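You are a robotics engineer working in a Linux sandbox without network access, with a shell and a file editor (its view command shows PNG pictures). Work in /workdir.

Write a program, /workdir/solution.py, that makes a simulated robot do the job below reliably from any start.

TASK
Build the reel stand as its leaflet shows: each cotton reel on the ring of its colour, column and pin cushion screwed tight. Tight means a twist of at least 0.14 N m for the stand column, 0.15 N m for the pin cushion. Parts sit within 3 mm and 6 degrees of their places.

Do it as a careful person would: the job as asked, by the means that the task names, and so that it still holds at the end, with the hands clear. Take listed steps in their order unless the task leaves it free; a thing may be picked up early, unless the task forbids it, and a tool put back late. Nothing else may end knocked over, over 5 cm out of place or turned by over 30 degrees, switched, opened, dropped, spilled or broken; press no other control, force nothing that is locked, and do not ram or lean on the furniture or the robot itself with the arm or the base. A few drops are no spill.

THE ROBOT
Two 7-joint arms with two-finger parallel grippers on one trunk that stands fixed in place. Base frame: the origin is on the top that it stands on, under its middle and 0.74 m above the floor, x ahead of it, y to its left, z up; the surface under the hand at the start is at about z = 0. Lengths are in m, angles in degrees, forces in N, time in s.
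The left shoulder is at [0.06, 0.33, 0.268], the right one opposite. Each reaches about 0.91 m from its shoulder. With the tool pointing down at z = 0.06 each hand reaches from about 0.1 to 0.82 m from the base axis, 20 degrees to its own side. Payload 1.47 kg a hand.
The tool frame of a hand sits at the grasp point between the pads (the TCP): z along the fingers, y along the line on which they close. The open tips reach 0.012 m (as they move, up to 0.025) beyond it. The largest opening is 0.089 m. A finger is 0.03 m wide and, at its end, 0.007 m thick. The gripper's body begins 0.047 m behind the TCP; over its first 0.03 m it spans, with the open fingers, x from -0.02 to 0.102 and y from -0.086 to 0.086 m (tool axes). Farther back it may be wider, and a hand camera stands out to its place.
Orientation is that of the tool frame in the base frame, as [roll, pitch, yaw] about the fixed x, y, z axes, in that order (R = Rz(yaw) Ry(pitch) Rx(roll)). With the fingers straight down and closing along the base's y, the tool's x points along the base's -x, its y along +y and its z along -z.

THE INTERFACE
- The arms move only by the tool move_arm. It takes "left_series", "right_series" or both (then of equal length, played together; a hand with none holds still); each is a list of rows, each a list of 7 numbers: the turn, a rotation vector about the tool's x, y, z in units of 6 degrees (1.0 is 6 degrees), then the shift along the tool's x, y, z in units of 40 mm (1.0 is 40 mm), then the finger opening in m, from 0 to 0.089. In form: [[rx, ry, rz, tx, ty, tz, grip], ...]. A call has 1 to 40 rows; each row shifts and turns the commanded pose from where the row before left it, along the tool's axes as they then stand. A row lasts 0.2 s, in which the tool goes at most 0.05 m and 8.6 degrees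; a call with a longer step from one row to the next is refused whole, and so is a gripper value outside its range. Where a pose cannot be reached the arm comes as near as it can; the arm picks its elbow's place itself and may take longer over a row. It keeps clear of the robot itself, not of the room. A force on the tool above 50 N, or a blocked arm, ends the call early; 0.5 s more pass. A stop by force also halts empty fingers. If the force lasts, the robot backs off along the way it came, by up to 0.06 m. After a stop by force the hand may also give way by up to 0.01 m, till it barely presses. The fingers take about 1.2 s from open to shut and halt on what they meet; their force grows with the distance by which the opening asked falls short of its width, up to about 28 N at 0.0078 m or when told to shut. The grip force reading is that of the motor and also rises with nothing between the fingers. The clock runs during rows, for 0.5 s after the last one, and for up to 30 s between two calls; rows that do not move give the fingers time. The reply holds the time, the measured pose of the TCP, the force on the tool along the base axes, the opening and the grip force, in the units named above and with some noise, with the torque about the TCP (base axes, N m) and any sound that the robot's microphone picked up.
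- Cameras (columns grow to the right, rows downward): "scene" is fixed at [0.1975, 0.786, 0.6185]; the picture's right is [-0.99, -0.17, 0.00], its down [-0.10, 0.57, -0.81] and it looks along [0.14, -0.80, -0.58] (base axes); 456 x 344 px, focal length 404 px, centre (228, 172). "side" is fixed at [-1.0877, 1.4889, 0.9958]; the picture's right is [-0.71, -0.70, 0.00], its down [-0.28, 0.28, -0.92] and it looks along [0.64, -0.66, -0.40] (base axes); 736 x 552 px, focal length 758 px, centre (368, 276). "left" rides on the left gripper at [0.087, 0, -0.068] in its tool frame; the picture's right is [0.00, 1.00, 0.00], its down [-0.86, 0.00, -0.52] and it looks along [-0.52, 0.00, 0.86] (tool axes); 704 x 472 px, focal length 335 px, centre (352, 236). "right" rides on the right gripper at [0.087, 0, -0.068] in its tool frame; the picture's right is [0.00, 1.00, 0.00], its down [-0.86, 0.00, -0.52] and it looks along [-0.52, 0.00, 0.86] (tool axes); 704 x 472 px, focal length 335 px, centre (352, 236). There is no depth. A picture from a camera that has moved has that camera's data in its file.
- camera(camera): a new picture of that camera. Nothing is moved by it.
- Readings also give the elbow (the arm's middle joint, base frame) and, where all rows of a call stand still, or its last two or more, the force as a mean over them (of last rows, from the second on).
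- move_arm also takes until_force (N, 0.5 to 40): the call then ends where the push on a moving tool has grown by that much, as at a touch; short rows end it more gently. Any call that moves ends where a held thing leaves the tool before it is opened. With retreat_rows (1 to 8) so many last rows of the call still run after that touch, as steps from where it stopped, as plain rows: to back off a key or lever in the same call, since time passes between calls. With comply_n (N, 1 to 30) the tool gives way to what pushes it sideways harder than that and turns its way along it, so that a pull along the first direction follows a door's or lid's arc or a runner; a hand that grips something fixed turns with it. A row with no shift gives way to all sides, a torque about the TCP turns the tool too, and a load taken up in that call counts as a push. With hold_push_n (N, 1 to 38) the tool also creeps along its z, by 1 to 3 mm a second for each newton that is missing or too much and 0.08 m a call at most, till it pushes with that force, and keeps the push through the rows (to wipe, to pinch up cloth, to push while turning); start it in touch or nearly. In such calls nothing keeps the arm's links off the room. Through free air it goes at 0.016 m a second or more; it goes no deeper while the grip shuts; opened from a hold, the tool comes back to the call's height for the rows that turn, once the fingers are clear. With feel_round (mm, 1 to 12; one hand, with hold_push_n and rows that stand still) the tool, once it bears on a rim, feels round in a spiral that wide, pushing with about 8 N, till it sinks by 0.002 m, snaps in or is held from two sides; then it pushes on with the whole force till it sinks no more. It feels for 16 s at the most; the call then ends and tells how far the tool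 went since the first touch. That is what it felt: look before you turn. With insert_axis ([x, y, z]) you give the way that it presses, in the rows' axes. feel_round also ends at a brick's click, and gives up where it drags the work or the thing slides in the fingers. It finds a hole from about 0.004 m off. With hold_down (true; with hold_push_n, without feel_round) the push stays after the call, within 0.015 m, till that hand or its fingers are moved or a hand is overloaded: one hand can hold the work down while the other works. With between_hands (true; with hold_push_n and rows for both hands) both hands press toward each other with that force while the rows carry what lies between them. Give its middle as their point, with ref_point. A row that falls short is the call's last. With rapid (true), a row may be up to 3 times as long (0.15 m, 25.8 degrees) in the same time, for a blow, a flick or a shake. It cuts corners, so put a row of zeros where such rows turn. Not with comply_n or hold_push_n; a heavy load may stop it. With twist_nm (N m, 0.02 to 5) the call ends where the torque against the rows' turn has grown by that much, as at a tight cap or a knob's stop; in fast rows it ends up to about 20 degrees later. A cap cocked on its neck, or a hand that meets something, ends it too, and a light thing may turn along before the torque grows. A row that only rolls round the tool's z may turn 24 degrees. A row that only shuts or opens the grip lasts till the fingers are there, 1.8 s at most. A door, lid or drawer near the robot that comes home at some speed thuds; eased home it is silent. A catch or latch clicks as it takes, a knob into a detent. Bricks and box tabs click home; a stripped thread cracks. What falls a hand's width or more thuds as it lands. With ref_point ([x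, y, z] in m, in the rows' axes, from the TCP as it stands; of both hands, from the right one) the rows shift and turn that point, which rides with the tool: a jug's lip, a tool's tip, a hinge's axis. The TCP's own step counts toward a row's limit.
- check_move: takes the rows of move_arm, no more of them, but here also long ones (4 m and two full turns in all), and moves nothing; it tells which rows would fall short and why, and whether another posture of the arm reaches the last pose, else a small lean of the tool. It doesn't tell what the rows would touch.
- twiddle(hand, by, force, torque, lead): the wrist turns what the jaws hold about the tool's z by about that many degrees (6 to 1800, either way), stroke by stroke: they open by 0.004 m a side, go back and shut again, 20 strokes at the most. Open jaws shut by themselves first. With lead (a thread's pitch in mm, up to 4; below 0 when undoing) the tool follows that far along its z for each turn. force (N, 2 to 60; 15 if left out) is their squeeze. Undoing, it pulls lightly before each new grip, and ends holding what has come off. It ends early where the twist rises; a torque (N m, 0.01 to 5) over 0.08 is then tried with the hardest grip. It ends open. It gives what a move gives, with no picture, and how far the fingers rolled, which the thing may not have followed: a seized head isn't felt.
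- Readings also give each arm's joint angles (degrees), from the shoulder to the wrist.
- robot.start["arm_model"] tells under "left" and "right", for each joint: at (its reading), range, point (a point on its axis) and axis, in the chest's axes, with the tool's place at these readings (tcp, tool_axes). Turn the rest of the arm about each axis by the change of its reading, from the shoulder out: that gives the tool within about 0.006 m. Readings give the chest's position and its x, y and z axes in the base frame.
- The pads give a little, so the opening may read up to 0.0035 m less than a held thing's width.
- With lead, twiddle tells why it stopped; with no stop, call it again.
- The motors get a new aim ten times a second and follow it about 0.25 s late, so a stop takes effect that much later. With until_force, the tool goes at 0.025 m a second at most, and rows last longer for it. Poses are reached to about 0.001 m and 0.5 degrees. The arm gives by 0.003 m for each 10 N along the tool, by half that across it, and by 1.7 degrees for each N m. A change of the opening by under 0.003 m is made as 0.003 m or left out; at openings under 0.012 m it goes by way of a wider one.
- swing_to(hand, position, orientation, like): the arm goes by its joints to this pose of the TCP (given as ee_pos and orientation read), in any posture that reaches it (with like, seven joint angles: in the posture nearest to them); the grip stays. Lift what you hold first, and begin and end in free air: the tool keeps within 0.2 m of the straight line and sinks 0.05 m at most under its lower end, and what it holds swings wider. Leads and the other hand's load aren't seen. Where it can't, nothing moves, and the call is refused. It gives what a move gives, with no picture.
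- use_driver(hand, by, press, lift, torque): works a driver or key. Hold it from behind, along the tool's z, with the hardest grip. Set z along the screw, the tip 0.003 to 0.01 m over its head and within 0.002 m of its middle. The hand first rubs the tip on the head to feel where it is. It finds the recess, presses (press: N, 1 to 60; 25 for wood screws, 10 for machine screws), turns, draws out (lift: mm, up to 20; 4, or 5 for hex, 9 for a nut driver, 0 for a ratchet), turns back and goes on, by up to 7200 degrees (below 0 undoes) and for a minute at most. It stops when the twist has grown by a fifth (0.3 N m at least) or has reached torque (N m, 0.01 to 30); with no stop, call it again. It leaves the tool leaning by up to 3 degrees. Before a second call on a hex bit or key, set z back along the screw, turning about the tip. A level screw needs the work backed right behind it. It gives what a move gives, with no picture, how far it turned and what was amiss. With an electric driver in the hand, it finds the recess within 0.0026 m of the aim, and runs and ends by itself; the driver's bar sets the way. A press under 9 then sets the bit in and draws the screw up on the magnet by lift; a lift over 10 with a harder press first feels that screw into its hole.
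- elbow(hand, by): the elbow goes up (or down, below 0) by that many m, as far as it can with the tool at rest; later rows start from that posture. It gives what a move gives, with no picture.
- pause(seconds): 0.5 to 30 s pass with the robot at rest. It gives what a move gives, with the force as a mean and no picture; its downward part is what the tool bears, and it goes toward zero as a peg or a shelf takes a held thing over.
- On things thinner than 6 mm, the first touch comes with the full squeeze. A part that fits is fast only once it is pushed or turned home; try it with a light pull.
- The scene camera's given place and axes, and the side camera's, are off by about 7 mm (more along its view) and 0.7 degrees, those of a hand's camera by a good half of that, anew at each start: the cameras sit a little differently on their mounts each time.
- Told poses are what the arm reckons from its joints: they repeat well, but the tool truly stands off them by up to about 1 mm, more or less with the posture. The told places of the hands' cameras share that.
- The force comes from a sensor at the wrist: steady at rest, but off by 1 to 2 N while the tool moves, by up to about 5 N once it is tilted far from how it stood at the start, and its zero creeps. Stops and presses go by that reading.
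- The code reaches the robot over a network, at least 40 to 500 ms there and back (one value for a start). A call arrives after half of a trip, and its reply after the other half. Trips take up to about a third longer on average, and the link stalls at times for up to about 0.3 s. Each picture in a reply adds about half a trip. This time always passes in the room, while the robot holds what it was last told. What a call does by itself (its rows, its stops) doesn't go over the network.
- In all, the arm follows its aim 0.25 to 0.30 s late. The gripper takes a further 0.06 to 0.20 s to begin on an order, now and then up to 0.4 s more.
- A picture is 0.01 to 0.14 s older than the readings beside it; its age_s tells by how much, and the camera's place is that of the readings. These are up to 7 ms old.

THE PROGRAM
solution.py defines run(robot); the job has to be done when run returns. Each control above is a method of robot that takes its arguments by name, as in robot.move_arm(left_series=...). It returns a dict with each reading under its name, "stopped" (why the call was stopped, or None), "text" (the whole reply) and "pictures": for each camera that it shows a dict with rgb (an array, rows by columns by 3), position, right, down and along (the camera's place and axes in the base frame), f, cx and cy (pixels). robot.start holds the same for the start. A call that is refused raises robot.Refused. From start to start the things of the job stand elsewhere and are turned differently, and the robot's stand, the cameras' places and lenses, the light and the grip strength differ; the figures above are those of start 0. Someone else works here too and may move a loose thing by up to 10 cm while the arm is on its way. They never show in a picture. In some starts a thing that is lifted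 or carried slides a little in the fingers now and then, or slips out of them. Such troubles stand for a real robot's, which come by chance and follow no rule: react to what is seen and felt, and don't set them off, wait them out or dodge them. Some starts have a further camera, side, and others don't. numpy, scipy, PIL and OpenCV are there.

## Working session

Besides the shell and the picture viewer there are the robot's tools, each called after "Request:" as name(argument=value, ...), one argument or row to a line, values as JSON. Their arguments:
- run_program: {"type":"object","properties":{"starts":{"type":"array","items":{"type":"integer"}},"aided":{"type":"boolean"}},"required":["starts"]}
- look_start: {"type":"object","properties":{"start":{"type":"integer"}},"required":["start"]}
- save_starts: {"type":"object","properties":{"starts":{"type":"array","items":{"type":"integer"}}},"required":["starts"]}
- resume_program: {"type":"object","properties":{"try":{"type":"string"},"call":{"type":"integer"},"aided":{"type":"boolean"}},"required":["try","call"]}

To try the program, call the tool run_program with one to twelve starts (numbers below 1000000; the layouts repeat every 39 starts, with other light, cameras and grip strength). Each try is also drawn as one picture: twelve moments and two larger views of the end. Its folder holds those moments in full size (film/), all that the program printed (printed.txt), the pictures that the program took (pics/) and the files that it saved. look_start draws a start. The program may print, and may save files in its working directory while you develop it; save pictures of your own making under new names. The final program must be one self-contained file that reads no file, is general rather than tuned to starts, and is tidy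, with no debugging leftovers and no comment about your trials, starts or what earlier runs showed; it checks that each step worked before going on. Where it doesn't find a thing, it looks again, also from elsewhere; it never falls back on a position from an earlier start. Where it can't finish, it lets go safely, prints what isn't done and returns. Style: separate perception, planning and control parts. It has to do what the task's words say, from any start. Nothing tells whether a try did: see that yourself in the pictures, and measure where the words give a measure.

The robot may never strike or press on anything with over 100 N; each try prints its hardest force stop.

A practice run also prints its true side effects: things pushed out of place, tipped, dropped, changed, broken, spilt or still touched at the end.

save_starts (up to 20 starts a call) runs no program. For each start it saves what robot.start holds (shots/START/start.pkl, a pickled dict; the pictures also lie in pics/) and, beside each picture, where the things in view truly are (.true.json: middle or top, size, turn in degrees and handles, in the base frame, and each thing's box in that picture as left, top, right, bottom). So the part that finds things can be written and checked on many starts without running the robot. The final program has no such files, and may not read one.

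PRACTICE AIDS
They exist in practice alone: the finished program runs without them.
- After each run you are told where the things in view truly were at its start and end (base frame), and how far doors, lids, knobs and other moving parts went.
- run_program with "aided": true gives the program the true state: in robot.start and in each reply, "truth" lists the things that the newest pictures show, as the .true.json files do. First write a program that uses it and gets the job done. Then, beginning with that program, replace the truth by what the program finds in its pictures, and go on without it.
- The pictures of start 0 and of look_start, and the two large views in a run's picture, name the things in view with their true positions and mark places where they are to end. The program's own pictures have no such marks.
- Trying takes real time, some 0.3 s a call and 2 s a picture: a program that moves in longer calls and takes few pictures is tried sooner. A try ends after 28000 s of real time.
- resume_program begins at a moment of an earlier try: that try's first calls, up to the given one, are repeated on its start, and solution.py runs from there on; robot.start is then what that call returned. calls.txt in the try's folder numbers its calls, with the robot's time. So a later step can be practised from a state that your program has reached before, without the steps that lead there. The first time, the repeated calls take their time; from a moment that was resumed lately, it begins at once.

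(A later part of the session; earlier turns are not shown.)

```bash
cd /workdir && wc -l src/* && cat build.sh && cat src/a_base.py src/b0_hand.py src/b1_model.py
```

```text
   101 src/a_base.py
    46 src/b0_hand.py
   260 src/b1_model.py
   148 src/c0_view.py
   189 src/c1_edges.py
   143 src/c2_find.py
   201 src/c3_parts.py
    97 src/d_kin.py
   171 src/e1_plan.py
   266 src/e2_grasp.py
   107 src/f_arm.py
   244 src/g_look.py
   196 src/h_handle.py
   104 src/i_build.py
  2273 total
#!/bin/bash
# usage: build.sh [exp file]   -> solution.py
cd /workdir
{ first=1; for f in src/*.py; do [ $first = 1 ] || printf '\n\n'; first=0; cat $f; done; if [ -n "$1" ]; then printf '\n\n'; cat exp/common.py "$@"; fi; } > solution.py
python3 -c "import ast;ast.parse(open('solution.py').read())"
"""Build the reel stand as its leaflet shows."""
from contextlib import suppress
from dataclasses import dataclass, field, replace
from itertools import islice

import cv2
import numpy as np
from scipy import ndimage
from scipy.sparse.csgraph import dijkstra
from scipy.spatial.transform import Rotation

# =============================================================================
# Geometry. Poses are 4 x 4 matrices; lengths in m, angles in degrees.
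# =============================================================================

MM = 0.001
EX, EY, UP = np.eye(3)
HANDS = ("left", "right")


def unit(v):
    v = np.asarray(v, float)
    return v / np.maximum(np.linalg.norm(v, axis=-1, keepdims=True), 1e-12)


def turn(axis, degrees):
    return Rotation.from_rotvec(unit(axis) * np.radians(degrees)).as_matrix()


def heading(degrees):
    return np.array([np.cos(np.radians(degrees)), np.sin(np.radians(degrees)), 0.0])


def bearing(v):
    return float(np.degrees(np.arctan2(v[1], v[0])))


def angle_between(a, b):
    return float(np.degrees(np.arccos(np.clip(unit(a) @ unit(b), -1, 1))))


def pose(position=(0, 0, 0), rotation=np.eye(3)):
    matrix = np.eye(4)
    matrix[:3, :3], matrix[:3, 3] = rotation, position
    return matrix


def inverse(matrix):
    return pose(-matrix[:3, :3].T @ matrix[:3, 3], matrix[:3, :3].T)


def carry(matrix, points):
    """The points of a frame, as seen from the frame in which its pose is given."""
    return np.asarray(points) @ matrix[:3, :3].T + matrix[:3, 3]


def shifted(matrix, offset):
    return pose(matrix[:3, 3] + offset, matrix[:3, :3])


def nudged(matrix, step):
    """The pose after a small shift and turn (radians), both in its own axes."""
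    return matrix @ pose(step[:3], Rotation.from_rotvec(step[3:]).as_matrix())


def axes_along(z_axis, x_hint=EX):
    z_axis = unit(z_axis)
    if abs(z_axis @ unit(x_hint)) > 0.99:
        x_hint = UP if abs(z_axis[2]) < 0.7 else EY
    y_axis = unit(np.cross(z_axis, x_hint))
    return np.column_stack([np.cross(y_axis, z_axis), y_axis, z_axis])


def between(first, second, share):
    rotvec = Rotation.from_matrix(first[:3, :3].T @ second[:3, :3]).as_rotvec()
    return pose(first[:3, 3] + share * (second[:3, 3] - first[:3, 3]),
                first[:3, :3] @ Rotation.from_rotvec(share * rotvec).as_matrix())


def separation(first, second):
    """Distance and angle between two poses."""
    angle = Rotation.from_matrix(first[:3, :3].T @ second[:3, :3]).magnitude()
    return float(np.linalg.norm(first[:3, 3] - second[:3, 3])), float(np.degrees(angle))


def grid(*axes):
    return np.stack(np.meshgrid(*axes, indexing="ij"), -1).reshape(-1, len(axes))


def ray_hits_box(start, ends, low, high):
    run = ends - start
    run = np.where(np.abs(run) < 1e-9, 1e-9, run)
    first, second = (low - start) / run, (high - start) / run
    enters, leaves = np.minimum(first, second).max(-1), np.maximum(first, second).min(-1)
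    return (enters < leaves) & (enters < 1) & (leaves > 0)


def rod_distance(points, start, end, radius):
    start, along = np.asarray(start), np.subtract(end, start)
    share = np.clip((points - start) @ along / (along @ along), 0, 1)
    return np.linalg.norm(points - start - share[..., None] * along, axis=-1) - radius
# =============================================================================
# The hand, in its tool frame
# =============================================================================

WIDE_OPEN = 0.089
CAMERA_MOUNT = pose([0.087, 0, -0.068], np.column_stack([
    [0, 1, 0], unit([-0.8562, 0, -0.5166]), unit([-0.5166, 0, 0.8562])]))


def fingertip_reach(opening):
    """How far the tips stand beyond the TCP; they swing on 55 mm links."""
    sideways = 0.0355 - (WIDE_OPEN - opening) / 2
    return float(np.sqrt(0.055 ** 2 - sideways ** 2) - 0.030)


def spheres(centres, radius):
    centres = np.asarray(centres, float).reshape(-1, 3)
    return np.column_stack([centres, np.full(len(centres), radius)])


PALM = MM * np.vstack([
    spheres(grid([-15, 15], [-40, -20, 0, 20, 40], [-58, -78]), 13),
    spheres(grid([-14, 14], [-28, 0, 28], [-100, -135]), 26),
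    spheres([0, 0, -175], 48),
    spheres(grid([-47], [-14, 0, 14], [-92, -113]), 15),
    spheres(grid([92], [-6, 6], [-82]), 21),
    spheres(np.linspace([45, 0, -118], [75, 0, -95], 3), 11)])


def finger_spheres(opening):
    across = np.linspace(-12, 12, 5)
    one = np.vstack([spheres(grid(across, [3.5], [-3, -8]), 3.5),
                     spheres(grid(across * 0.75, [6.5], [-17, -25, -33, -40]), 7),
                     spheres(grid([-6, 6], [11], [-48]), 10),
                     spheres(grid([0], [22], [-62]), 13),
                     spheres(grid([0], [36], [-74]), 11)]) * MM
    one[:, :3] += [0, opening / 2, fingertip_reach(opening)]
    return np.vstack([one, one * [1, -1, 1, 1]])


def finger_boxes(opening):
    """Opposite corners of the boxes that hide things from the hand's camera."""
    for low, high in (([-16, 0.3, -44], [16, 15, 1.5]), ([-16, 2, -85], [16, 50, -38])):
        corners = np.array([low, high]) * MM + [0, opening / 2, fingertip_reach(opening)]
        yield corners
        yield np.sort(corners * [1, -1, 1], axis=0)
# =============================================================================
# The things of the job. Each turned part has its origin in the middle of its
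# underside, with z toward the end that is up in the finished stand.
# =============================================================================

COLOURS = ("red", "yellow", "green", "blue", "purple")


class Shape:
    """A turned body, from its outline: (radius, height, material up to the next point) in mm."""

    CELL, BORDER = 0.25 * MM, 12 * MM

    def __init__(self, outline):
        self.outline = np.array([point[:2] for point in outline], float) * MM
        self.materials = [point[2] for point in outline]
        self.runs = np.roll(self.outline, -1, 0) - self.outline
        self.normals = unit(self.runs @ [[0, -1], [1, 0]])
        self.radius, self.height = self.outline.max(0)
        self.middle = np.array([0, 0, self.height / 2])
        self.bound = float(np.hypot(self.radius, self.height / 2))
        size = np.ceil((self.outline.max(0) + [self.BORDER, 2 * self.BORDER]) / self.CELL).astype(int)
        solid = np.zeros(size[::-1], np.uint8)
        cv2.fillPoly(solid, [np.round(16 * (self.outline + [0, self.BORDER]) / self.CELL).astype(np.int32)],
                     1, shift=4)
        self.field = self.CELL * (ndimage.distance_transform_edt(1 - solid) - ndimage.distance_transform_edt(solid)
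                                  + solid)

    def distance(self, points):
        """Signed distance of points, given in the part's frame, from its surface."""
        flat = np.stack([points[..., 2] + self.BORDER, np.hypot(points[..., 0], points[..., 1])], -1) / self.CELL
        cells = np.clip(flat, 0, np.array(self.field.shape) - 1)
        beyond = np.linalg.norm(flat - cells, axis=-1) * self.CELL
        cells = np.round(cells).astype(int)
        near = self.field[cells[..., 0], cells[..., 1]]
        return np.where(beyond > 0, np.maximum(near, 0.7 * near + beyond), near)

    def rings(self, count=12):
        """Points round every corner of the outline."""
        around = np.array([heading(a) for a in np.linspace(0, 360, count, endpoint=False)])
        return np.vstack([r * around + h * UP for r, h in self.outline if r > 0])


SHAPES = {
    "foot": Shape([(0, 0, "dark"), (76, 0, "dark"), (76, 26, "dark"), (4, 26, "yellow"), (4, 40, "yellow"),
                   (0, 40, "yellow")]),
    "peg": Shape([(0, 0, "wood"), (5.5, 0, "wood"), (5.5, 13, "wood"), (4, 15, "wood"), (0, 15, "wood")]),
    "column": Shape([(0, 14, "hole"), (4, 14, "hole"), (4, 0, "dark"), (16.7, 0, "dark"), (16.7, 7, "dark"),
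                     (13.7, 12.5, "dark"), (13.7, 80, "dark"), (14.7, 89, "dark"), (14.7, 95, "dark"), (3, 95, "yellow"),
                     (3, 107.5, "yellow"), (1.8, 109, "yellow"), (0, 109, "yellow")]),
    "pin": Shape([(0, 0, "wood"), (2.8, 0, "wood"), (4, 1.8, "wood"), (4, 70.2, "wood"), (2.8, 72, "wood"),
                  (0, 72, "wood")]),
    "reel": Shape([(4.6, 0, "wood"), (14.8, 0, "wood"), (14.8, 4.6, "thread"), (14.2, 5.6, "thread"),
                   (14.2, 38.4, "thread"), (14.8, 39.4, "wood"), (14.8, 44, "wood"), (4.6, 44, "hole")]),
    "thimble": Shape([(0, 17, "hole"), (6.5, 17, "hole"), (6.5, 0, "grey"), (9.5, 0, "grey"), (9.5, 1.5, "grey"),
                      (8.9, 3.5, "grey"), (8.3, 17.5, "grey"), (5, 22, "grey"), (0, 22, "grey")]),
    "dish": Shape([(3.3, 0, "wood"), (39.8, 0, "wood"), (39.8, 19, "wood"), (36.6, 19, "wood"), (36, 3, "wood"),
                   (3.3, 3, "hole")]),
    "cushion": Shape([(0, 12, "hole"), (3, 12, "hole"), (3, 0, "dark"), (11.5, 0, "dark"), (11.5, 20, "dark"),
                      (23.3, 28, "dark"), (23.3, 32.5, "red"), (25.4, 39, "red"), (24.6, 45, "red"),
                      (20, 51.5, "red"), (11, 55.8, "red"), (0, 57, "red")]),
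}

FOOT_TOP, COLUMN_BODY = 26 * MM, 95 * MM
RING_CIRCLE, RING_RADIUS = 54 * MM, 18.6 * MM
RING_BEARINGS = {"green": 0, "yellow": 60, "red": 120, "purple": 240, "blue": 300}
PEG_BEARING = 180
BOARD_SIZE = np.array([0.28, 0.64, 0.009])
BLOCK_SIZE = np.array([0.04, 0.20, 0.024])
LEAFLET_SIZE = np.array([0.193, 0.42, 0.265])
LEAFLET_LEAN = 0.153
LEAFLET_FACE = np.array([[0, -0.21, 0.003], [0, 0.21, 0.003], [LEAFLET_LEAN, 0.21, 0.265], [LEAFLET_LEAN, -0.21, 0.265]])
LEAFLET_NORMAL = unit([-LEAFLET_SIZE[2], 0, LEAFLET_LEAN])
BOARD_FRAME = 6 * MM
PIN_SPACING, PIN_DEPTH_IN_BLOCK = 40 * MM, 20 * MM


@dataclass(frozen=True)
class Fitting:
    """How a kind of part goes onto the stand; heights are those of its underside."""
    seat: float  # above the foot's top, when it is home
    entry: float  # above its seat, where it first meets its mate
    thread: float = 0.0  # above its seat, where its thread begins
    pitch: float = 0.0


# In the order of the leaflet.
FITTINGS = {
    "column": Fitting(0, 14 * MM, 5 * MM, 1.25 * MM),
    "pin": Fitting(-18 * MM, 18 * MM),
    "reel": Fitting(0, 54 * MM),
    "thimble": Fitting(0, 15 * MM),
    "dish": Fitting(COLUMN_BODY, 14 * MM),
    "cushion": Fitting(COLUMN_BODY + 3 * MM, 11 * MM, 6 * MM, 1.0 * MM),
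}
TIGHT = 0.24  # N m; well above the 0.14 and 0.15 that are asked for


def ring_place(colour):
    """The middle of a coloured ring in the foot's frame."""
    return RING_CIRCLE * heading(RING_BEARINGS[colour]) + FOOT_TOP * UP


@dataclass(eq=False)
class Part:
    """A part; a pin's colour is that of the ring that it is meant for."""
    kind: str
    pose: np.ndarray
    colour: str = ""
    fitted: bool = False

    @property
    def name(self):
        return f"pin for the {self.colour} ring" if self.kind == "pin" else f"{self.colour} {self.kind}".strip()

    @property
    def seat(self):
        """Its place in the foot's frame."""
        if self.kind in ("peg", "thimble"):
            return pose(RING_CIRCLE * heading(PEG_BEARING) + FOOT_TOP * UP)
        return pose((ring_place(self.colour) if self.colour else FOOT_TOP * UP) + FITTINGS[self.kind].seat * UP)

    @property
    def shape(self):
        return SHAPES[self.kind]

    @property
    def materials(self):
        return [self.colour if name == "thread" else name for name in self.shape.materials]

    @property
    def axis(self):
        return self.pose[:3, 2]

    @property
    def middle(self):
        return carry(self.pose, self.shape.middle)

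    @property
    def tilt(self):
        return angle_between(self.axis, UP)

    def at(self, height):
        return self.pose[:3, 3] + height * self.axis

    def distance(self, points):
        return self.shape.distance(carry(inverse(self.pose), points))

    def hull(self):
        return carry(self.pose, self.shape.rings(16))

    def hides(self, eye, points):
        """Which points lie behind the part for the eye."""
        ranges = np.linalg.norm(points - eye, axis=1)
        rays, offset, bound = (points - eye) / ranges[:, None], self.middle - eye, self.shape.bound
        nearest = rays @ offset
        near = (offset @ offset - nearest ** 2 < bound ** 2) & (nearest - bound < ranges)
        if near.any():
            depths = np.minimum(nearest[near, None] + np.linspace(-bound, bound, 24), ranges[near, None] - 3 * MM)
            near[near] = self.distance(eye + depths[..., None] * rays[near, None]).min(1) < 0.5 * MM
        return near


def box_distance(points, half):
    over = np.abs(points) - half
    return np.linalg.norm(np.maximum(over, 0), axis=-1) + np.minimum(over.max(-1), 0)


@dataclass(eq=False)
class Box:
    """A box with its origin in the middle of its underside."""
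    pose: np.ndarray
    size: np.ndarray

    def distance(self, points):
        return box_distance(carry(inverse(self.pose), points) - self.size * UP / 2, self.size / 2)

    def hull(self):
        return carry(self.pose, self.size * grid([-0.5, 0.5], [-0.5, 0.5], [0, 1]))

    def hides(self, eye, points):
        to_box = inverse(self.pose)
        return ray_hits_box(carry(to_box, eye), carry(to_box, points), self.size * [-0.5, -0.5, 0] + MM,
                            self.size * [0.5, 0.5, 1] - MM)


@dataclass(eq=False)
class Leaflet:
    """The easel, with its origin in the middle of its front edge and x toward its back."""
    pose: np.ndarray

    def distance(self, points):
        local = carry(inverse(self.pose), points)
        return np.maximum(box_distance(local - LEAFLET_SIZE * [0.5, 0, 0.5], LEAFLET_SIZE / 2), local @ LEAFLET_NORMAL)

    def hull(self):
        return carry(self.pose, np.vstack([np.linspace(LEAFLET_FACE[0], LEAFLET_FACE[3], 9),
                                           np.linspace(LEAFLET_FACE[1], LEAFLET_FACE[2], 9),
                                           LEAFLET_FACE[:2] + LEAFLET_SIZE[0] * EX]))

    def hides(self, eye, points):
        start, ends = carry(inverse(self.pose), eye), carry(inverse(self.pose), points)
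        before, behind = start @ LEAFLET_NORMAL, np.minimum(ends @ LEAFLET_NORMAL, 0)
        crossing = start + (before / (before - behind))[:, None] * (ends - start)
        return (behind < 0) & (abs(crossing[:, 1]) < LEAFLET_SIZE[1] / 2) & (crossing[:, 2] < LEAFLET_SIZE[2])


@dataclass(eq=False)
class Scene:
    """All that is known of the table."""
    board: Box = None
    block: Box = None
    leaflet: Leaflet = None
    foot: Part = None
    parts: list = field(default_factory=list)

    def things(self, but=()):
        """All that stands on the table or the board."""
        return [thing for thing in (self.block, self.leaflet, self.foot, *self.parts) if thing and thing not in but]

    def all(self, kind):
        return [part for part in self.parts if part.kind == kind]

    def stand(self):
        """The foot and what is on it already."""
        return [self.foot] + [part for part in self.parts if part.fitted]

    def seat(self, part, raised=0.0):
        return self.foot.pose @ shifted(part.seat, raised * UP)

    def move_foot(self, place):
        self.foot.pose = place
        for part in self.stand()[1:]:
            part.pose = self.seat(part)

    def pin_places(self):
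        """Where pins stand in their block."""
        return [self.block.pose @ pose([0, k * PIN_SPACING, BLOCK_SIZE[2] - PIN_DEPTH_IN_BLOCK]) for k in range(-2, 3)]

    def frame(self):
        """The four strips of the board's wooden frame."""
        length, width, height = BOARD_SIZE
        return [Box(self.board.pose @ pose(side * (BOARD_SIZE - BOARD_FRAME) / 2 * across), np.array(size))
                for across, size in ((EX, (BOARD_FRAME, width, height)), (EY, (length, BOARD_FRAME, height)))
                for side in (-1, 1)]

    def stored(self, part):
        """Whether the part is a pin that stands in the block."""
        return part.kind == "pin" and part.tilt < 10 and self.block.distance(part.at(5 * MM)) < 0

    def inside_board(self, points):
        """How far the points lie inside the board's edge, seen from above."""
        return -box_distance(carry(inverse(self.board.pose), points)[..., :2], BOARD_SIZE[:2] / 2)

    def floor(self, points):
        """Height of the table, the board or the foot under the points."""
        on_board = (np.abs(carry(inverse(self.board.pose), points)[..., :2]) < BOARD_SIZE[:2] / 2).all(-1)
        top = self.foot.at(FOOT_TOP)
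        on_foot = ((points[..., :2] - top[:2]) ** 2).sum(-1) < (self.foot.shape.radius - 2 * MM) ** 2
        return np.where(on_foot, top[2], on_board * BOARD_SIZE[2])
```

```bash
cd /workdir && cat src/d_kin.py src/e1_plan.py
```

```text
# =============================================================================
# Planning: kinematics
# =============================================================================

class Kinematics:
    """One arm's joints, worked out for many postures at once."""

    def __init__(self, model, chest):
        self.zero = np.radians(model["at"])
        self.limits = np.radians(model["range"])
        self.points = carry(chest, model["point"])
        self.axes = unit(model["axis"]) @ chest[:3, :3].T
        tool_axes = Rotation.from_matrix(np.transpose(model["tool_axes"])).as_matrix()
        self.tool = chest @ pose(model["tcp"], tool_axes)
        self.shoulder = self.points[1]
        self.cross = np.array([np.cross(np.eye(3), axis) for axis in self.axes])
        self.link_of, self.link_spheres = self._skin()

    def _skin(self):
        p, a = self.points, self.axes
        wrist_end = p[6] - 0.09 * self.tool[:3, 2]
        forearm = p[4] + ((p[3] - p[4]) @ a[4]) * a[4]
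        pieces = [(0, spheres([p[1] - 0.05 * a[1], p[1] + 0.05 * a[1]], 0.06)),
                  (1, spheres(np.linspace(p[1], p[2], 5)[1:], 0.065)),
                  (2, spheres([p[3] - 0.045 * a[3], p[3] + 0.045 * a[3]], 0.06)),
                  (3, spheres(np.linspace(forearm, p[4], 6)[:-1], 0.055)),
                  (4, spheres([p[4] - 0.04 * a[5], p[4] + 0.04 * a[5]], 0.052)),
                  (5, spheres([wrist_end, (wrist_end + p[6]) / 2], 0.048))]
        return (np.concatenate([[link] * len(s) for link, s in pieces]),
                np.vstack([s for _, s in pieces]))

    def links(self, joints):
        """Each link's displacement from the model's posture: (postures, 7, 4, 4)."""
        change = (np.atleast_2d(joints) - self.zero)[..., None, None]
        spin = np.eye(3) + np.sin(change) * self.cross + (1 - np.cos(change)) * (self.cross @ self.cross)
        moves = np.zeros(spin.shape[:2] + (4, 4))
        moves[..., :3, :3], moves[..., 3, 3] = spin, 1
        moves[..., :3, 3] = self.points - np.einsum("njab,jb->nja", spin, self.points)
        for j in range(1, 7):
            moves[:, j] = moves[:, j - 1] @ moves[:, j]
        return moves

    def tools(self, joints):
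        return self.links(joints)[:, 6] @ self.tool

    def body(self, joints):
        """Spheres that cover the arm: (postures, spheres, 4)."""
        moves = self.links(joints)[:, self.link_of]
        centres = np.einsum("nsab,sb->nsa", moves[..., :3, :3], self.link_spheres[:, :3]) + moves[..., :3, 3]
        radii = np.broadcast_to(self.link_spheres[:, 3:], centres.shape[:2] + (1,))
        return np.concatenate([centres, radii], -1)

    def _jacobian(self, joints):
        moves = self.links(joints)
        tools = moves[:, 6] @ self.tool
        axes = np.einsum("njab,jb->nja", moves[..., :3, :3], self.axes)
        points = np.einsum("njab,jb->nja", moves[..., :3, :3], self.points) + moves[..., :3, 3]
        linear = np.cross(axes, tools[:, None, :3, 3] - points)
        return tools, np.concatenate([linear, 0.3 * axes], -1).transpose(0, 2, 1)

    def solve(self, targets, seeds, rounds=40, margin=np.radians(6)):
        """Postures near the seeds that reach the targets, and which of them do."""
        joints = np.array(seeds, float)
        low, high = self.limits[:, 0] + margin, self.limits[:, 1] - margin
        for _ in range(rounds + 1):
            joints = np.clip(joints, low, high)
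            tools, jacobian = self._jacobian(joints)
            spin = Rotation.from_matrix(targets[..., :3, :3] @ tools[:, :3, :3].transpose(0, 2, 1))
            error = np.hstack([targets[..., :3, 3] - tools[:, :3, 3], 0.3 * spin.as_rotvec()])
            miss = np.linalg.norm(error, axis=1)
            if miss.max() < 2e-4:
                break
            pull = np.einsum("nij,ni->nj", jacobian, error)
            pinned = ((joints <= low) & (pull < 0)) | ((joints >= high) & (pull > 0))
            jacobian = jacobian * ~pinned[:, None]
            damped = jacobian @ jacobian.transpose(0, 2, 1) + 4e-4 * np.eye(6)
            step = np.einsum("nij,ni->nj", jacobian, np.linalg.solve(damped, error[..., None])[..., 0])
            joints += step / np.maximum(1, np.abs(step).max(1, keepdims=True) / 0.35)
        return np.clip(joints, low, high), miss < 1e-3

    def seeds(self, target):
        """Elbow-up first guesses for a tool pose."""
        wrist = target[:3, 3] - 0.25 * target[:3, 2] - self.shoulder
        swivel = np.arctan2(wrist[1], wrist[0]) * np.sign(self.axes[0, 2])
        guesses = np.array([[swivel - 0.8 * lean, bend, lean, 2.1, 0, 1.2, roll]
                            for lean, bend in ((0, 0.0), (0.9, 0.2), (-0.9, 0.2))
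                            for roll in (-2.1, 0.0, 2.1)])
        return guesses

    def awkwardness(self, joints):
        """Low for postures with the elbow up, far from joint limits and singularities."""
        joints = np.atleast_2d(joints)
        room = np.minimum(joints - self.limits[:, 0], self.limits[:, 1] - joints)
        _, jacobian = self._jacobian(joints)
        weakest = np.linalg.svd(jacobian, compute_uv=False)[:, -1]
        return ((np.clip(0.45 - room, 0, None) / 0.3) ** 2).sum(1) + 0.15 * (joints[:, 2] ** 2 + joints[:, 4] ** 2) \
            + (np.clip(0.12 - weakest, 0, None) / 0.05) ** 2
# =============================================================================
# Planning: free space, postures and ways
# =============================================================================

def post_distance(points, x, y, radius, top):
    over = np.stack([np.hypot(points[..., 0] - x, points[..., 1] - y) - radius, points[..., 2] - top], -1)
    return np.linalg.norm(np.maximum(over, 0), axis=-1) + np.minimum(over.max(-1), 0)


def mast_distance(points):
    return np.minimum.reduce([
        post_distance(points, -0.01, 0, 0.049, 0.05), post_distance(points, -0.01, 0, 0.036, 0.09),
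        box_distance(points - [-0.03, 0, 0.095], np.array([0.092, 0.03, 0.013])),
        rod_distance(points, [-0.005, 0, 0.1], [-0.18, 0, 0.83], 0.02)])


def pedestal_distance(points, shoulder):
    return np.minimum.reduce([post_distance(points, shoulder[0], shoulder[1], 0.065, 0.012),
                              post_distance(points, shoulder[0], shoulder[1], 0.052, shoulder[2] + 0.05)])


def placed(poses, balls):
    """Spheres of a frame at each of its poses: (poses, spheres, 4)."""
    centres = np.einsum("nab,sb->nsa", poses[:, :3, :3], balls[:, :3]) + poses[:, None, :3, 3]
    return np.concatenate([centres, np.broadcast_to(balls[:, 3:], centres.shape[:2] + (1,))], -1)


def sphere_gap(balls, others):
    gaps = np.linalg.norm(balls[:, :, None, :3] - others[:, :3], axis=-1) - balls[:, :, None, 3] - others[:, 3]
    return gaps.min((1, 2))


class Space:
    """Tells how far a hand, its load and its arm stay from everything else."""

    def __init__(self, scene, arms):
        self.scene, self.arms = scene, arms

    def room_gap(self, balls, ignore=(), floor=True):
        centres, radii = balls[..., :3], balls[..., 3]
        gap = (centres[..., 2] - radii).min(1) + (0 if floor else 1)
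        low, high = centres.min((0, 1)), centres.max((0, 1))
        for thing in self.scene.things(but=ignore) + ([self.scene.board] if floor and self.scene.board else []):
            if isinstance(thing, Part):
                apart = np.linalg.norm(thing.middle - np.clip(thing.middle, low, high))
                if apart > thing.shape.bound + radii.max() + 0.04:
                    continue
            gap = np.minimum(gap, (thing.distance(centres) - radii).min(1))
        return gap

    def stand_gap(self, balls):
        centres = balls[..., :3]
        nearest = np.minimum.reduce([mast_distance(centres)] + [
            pedestal_distance(centres, arm.kinematics.shoulder) for arm in self.arms.values()])
        return (nearest - balls[..., 3]).min(1)

    def robot_hulls(self, arm):
        """Convex bodies round what the arm's camera may see of the robot, but for its own hand."""
        other = self.other(arm)
        hulls = [np.vstack([each.kinematics.shoulder * [1, 1, k] + 0.068 * spokes(1, 0.5) for k in (0, 1.2)])
                 for each in self.arms.values()]
        hulls += [np.vstack([[-0.01, 0, z] + 0.052 * spokes(1, 0.5) for z in (0, 0.1)]),
                  grid([-0.125, 0.065], [-0.032, 0.032], [0.08, 0.11]),
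                  carry(other.pose, grid([-0.06, 0.115], [-0.06, 0.06], [-0.2, -0.047])),
                  carry(other.pose, grid([-0.02, 0.02], [-0.08, 0.08], [-0.05, 0.025]))]
        return hulls

    def other(self, arm):
        return next(each for each in self.arms.values() if each is not arm)

    def hand_gap(self, tools, opening, ignore=(), floor=True):
        """Clearance of the hand at each tool pose; without floor, the fingers may come close to that."""
        tools = np.asarray(tools).reshape(-1, 4, 4)
        fingers, palm = placed(tools, finger_spheres(opening)), placed(tools, PALM + [0, 0, 0, 2 * MM])
        return np.minimum.reduce([self.room_gap(fingers, ignore, floor), self.room_gap(palm, ignore),
                                  self.stand_gap(np.hstack([fingers, palm])) - 8 * MM])

    def arm_gap(self, arm, joints):
        """Clearance of the arm from the room, and of arm and hand from the robot, its other arm waiting."""
        body, links = arm.kinematics.body(joints), arm.kinematics.link_of
        palm = placed(arm.kinematics.tools(joints), PALM)
        other = self.other(arm)
        other_hand = np.vstack([PALM, finger_spheres(WIDE_OPEN)[::4]])
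        others = np.vstack([other.kinematics.body(other.waiting)[0],
                            placed(other.kinematics.tools(other.waiting), other_hand)[0]])
        folded = np.linalg.norm(palm[:, :, None, :3] - body[:, None, links <= 1, :3], axis=-1) \
            - palm[:, :, None, 3] - body[:, None, links <= 1, 3]
        return np.minimum.reduce([
            self.room_gap(body[:, links >= 2]), self.stand_gap(body[:, links >= 4]),
            (mast_distance(body[..., :3]) - body[..., 3]).min(1),
            sphere_gap(np.hstack([body, palm]), others), folded.min((1, 2))])

    def postures(self, arm, tools, start=None):
        """The best chain of postures through the tool poses, with its cost; None if there is none."""
        kinematics = arm.kinematics
        joints = kinematics.seeds(tools[0]) if start is None else start[None]
        cost, chain = np.zeros(len(joints)), []
        for tool in tools:
            before, (joints, reached) = joints, kinematics.solve(tool, joints)
            if chain:
                reached &= np.abs(joints - before).max(1) < 1.6
            reached &= self.arm_gap(arm, joints) > 8 * MM
            if not reached.any():
                return None
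            chain = [link[reached] for link in chain + [joints]]
            joints = chain[-1]
            cost = np.maximum(cost[reached], kinematics.awkwardness(joints))
        cost = cost + 0.04 * np.abs(chain[0] - arm.joints).max(1)
        best = cost.argmin()
        return [link[best] for link in chain], float(cost[best])

    def sweep_gap(self, arm, start, end):
        """Least clearance on a swing, less the margin that the uncertain middle of a swing needs."""
        span = np.abs(end - start).max()
        share = np.linspace(0, 1, int(span / 0.06) + 3)
        joints = start + share[:, None] * (end - start)
        tools = arm.kinematics.tools(joints)
        balls = np.vstack([finger_spheres(arm.opening), PALM] + ([arm.load_spheres()] if arm.load else []))
        balls = placed(tools, balls)
        gap = np.minimum.reduce([self.room_gap(balls, [arm.load]), self.stand_gap(balls),
                                 self.arm_gap(arm, joints) + 15 * MM])
        margin = np.minimum(25 * MM, 0.06 * span * np.minimum(share, 1 - share))
        line = tools[0, :3, 3] + share[:, None] * (tools[-1, :3, 3] - tools[0, :3, 3])
        strays = np.linalg.norm(tools[:, :3, 3] - line, axis=1).max() > 0.17
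        sinks = tools[:, 2, 3].min() < min(tools[0, 2, 3], tools[-1, 2, 3]) - 0.04
        return -1.0 if strays or sinks else float((gap - margin).min())

    def _raised(self, arm, joints):
        """Postures above the given one and nearer to the middle of the arm's reach."""
        kinematics = arm.kinematics
        tool = kinematics.tools(joints)[0]
        outward = unit((tool[:3, 3] - kinematics.shoulder) * [1, 1, 0])
        targets = np.array([shifted(tool, rise * UP + out * outward) for rise, out in
                            ((0.06, 0), (0.14, 0), (0.22, 0), (0.14, 0.08), (0.2, -0.1))])
        raised, reached = kinematics.solve(targets, np.tile(joints, (len(targets), 1)))
        return list(raised[reached])

    def way(self, arm, goal, barred=()):
        """Postures to swing through to the goal, the goal included; None if no free way is found.

        barred lists pairs of postures between which the arm will not swing."""
        def free(first, second):
            return not any(np.abs(np.subtract(pair, [first, second])).max() < 0.05 for pair in barred) \
                and self.sweep_gap(arm, first, second) > 0

        start = arm.joints
        nodes = [start, goal]
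        if free(start, goal):
            return [goal]
        nodes += self._raised(arm, start) + self._raised(arm, goal)
        for share in (0.5, 0.33, 0.67):
            middle = start + share * (goal - start)
            for bend, elbow, wrist in ((-0.2, 2.0, 1.4), (-0.5, 2.1, 1.6)):
                nodes.append(np.array([middle[0], bend, middle[2] / 2, elbow, middle[4] / 2, wrist, middle[6]]))
        length = np.abs(np.array(nodes)[:, None] - np.array(nodes)).max(-1) + 0.6
        checked = {}
        while True:
            distances, parents = dijkstra(length, indices=0, return_predecessors=True)
            if not np.isfinite(distances[1]):
                return None
            path = [1]
            while path[0] != 0:
                path.insert(0, parents[path[0]])
            for a, b in zip(path, path[1:]):
                if (a, b) not in checked:
                    checked[a, b] = free(nodes[a], nodes[b])
                if not checked[a, b]:
                    length[a, b] = length[b, a] = np.inf
                    break
            else:
                return [nodes[index] for index in path[1:]]
```

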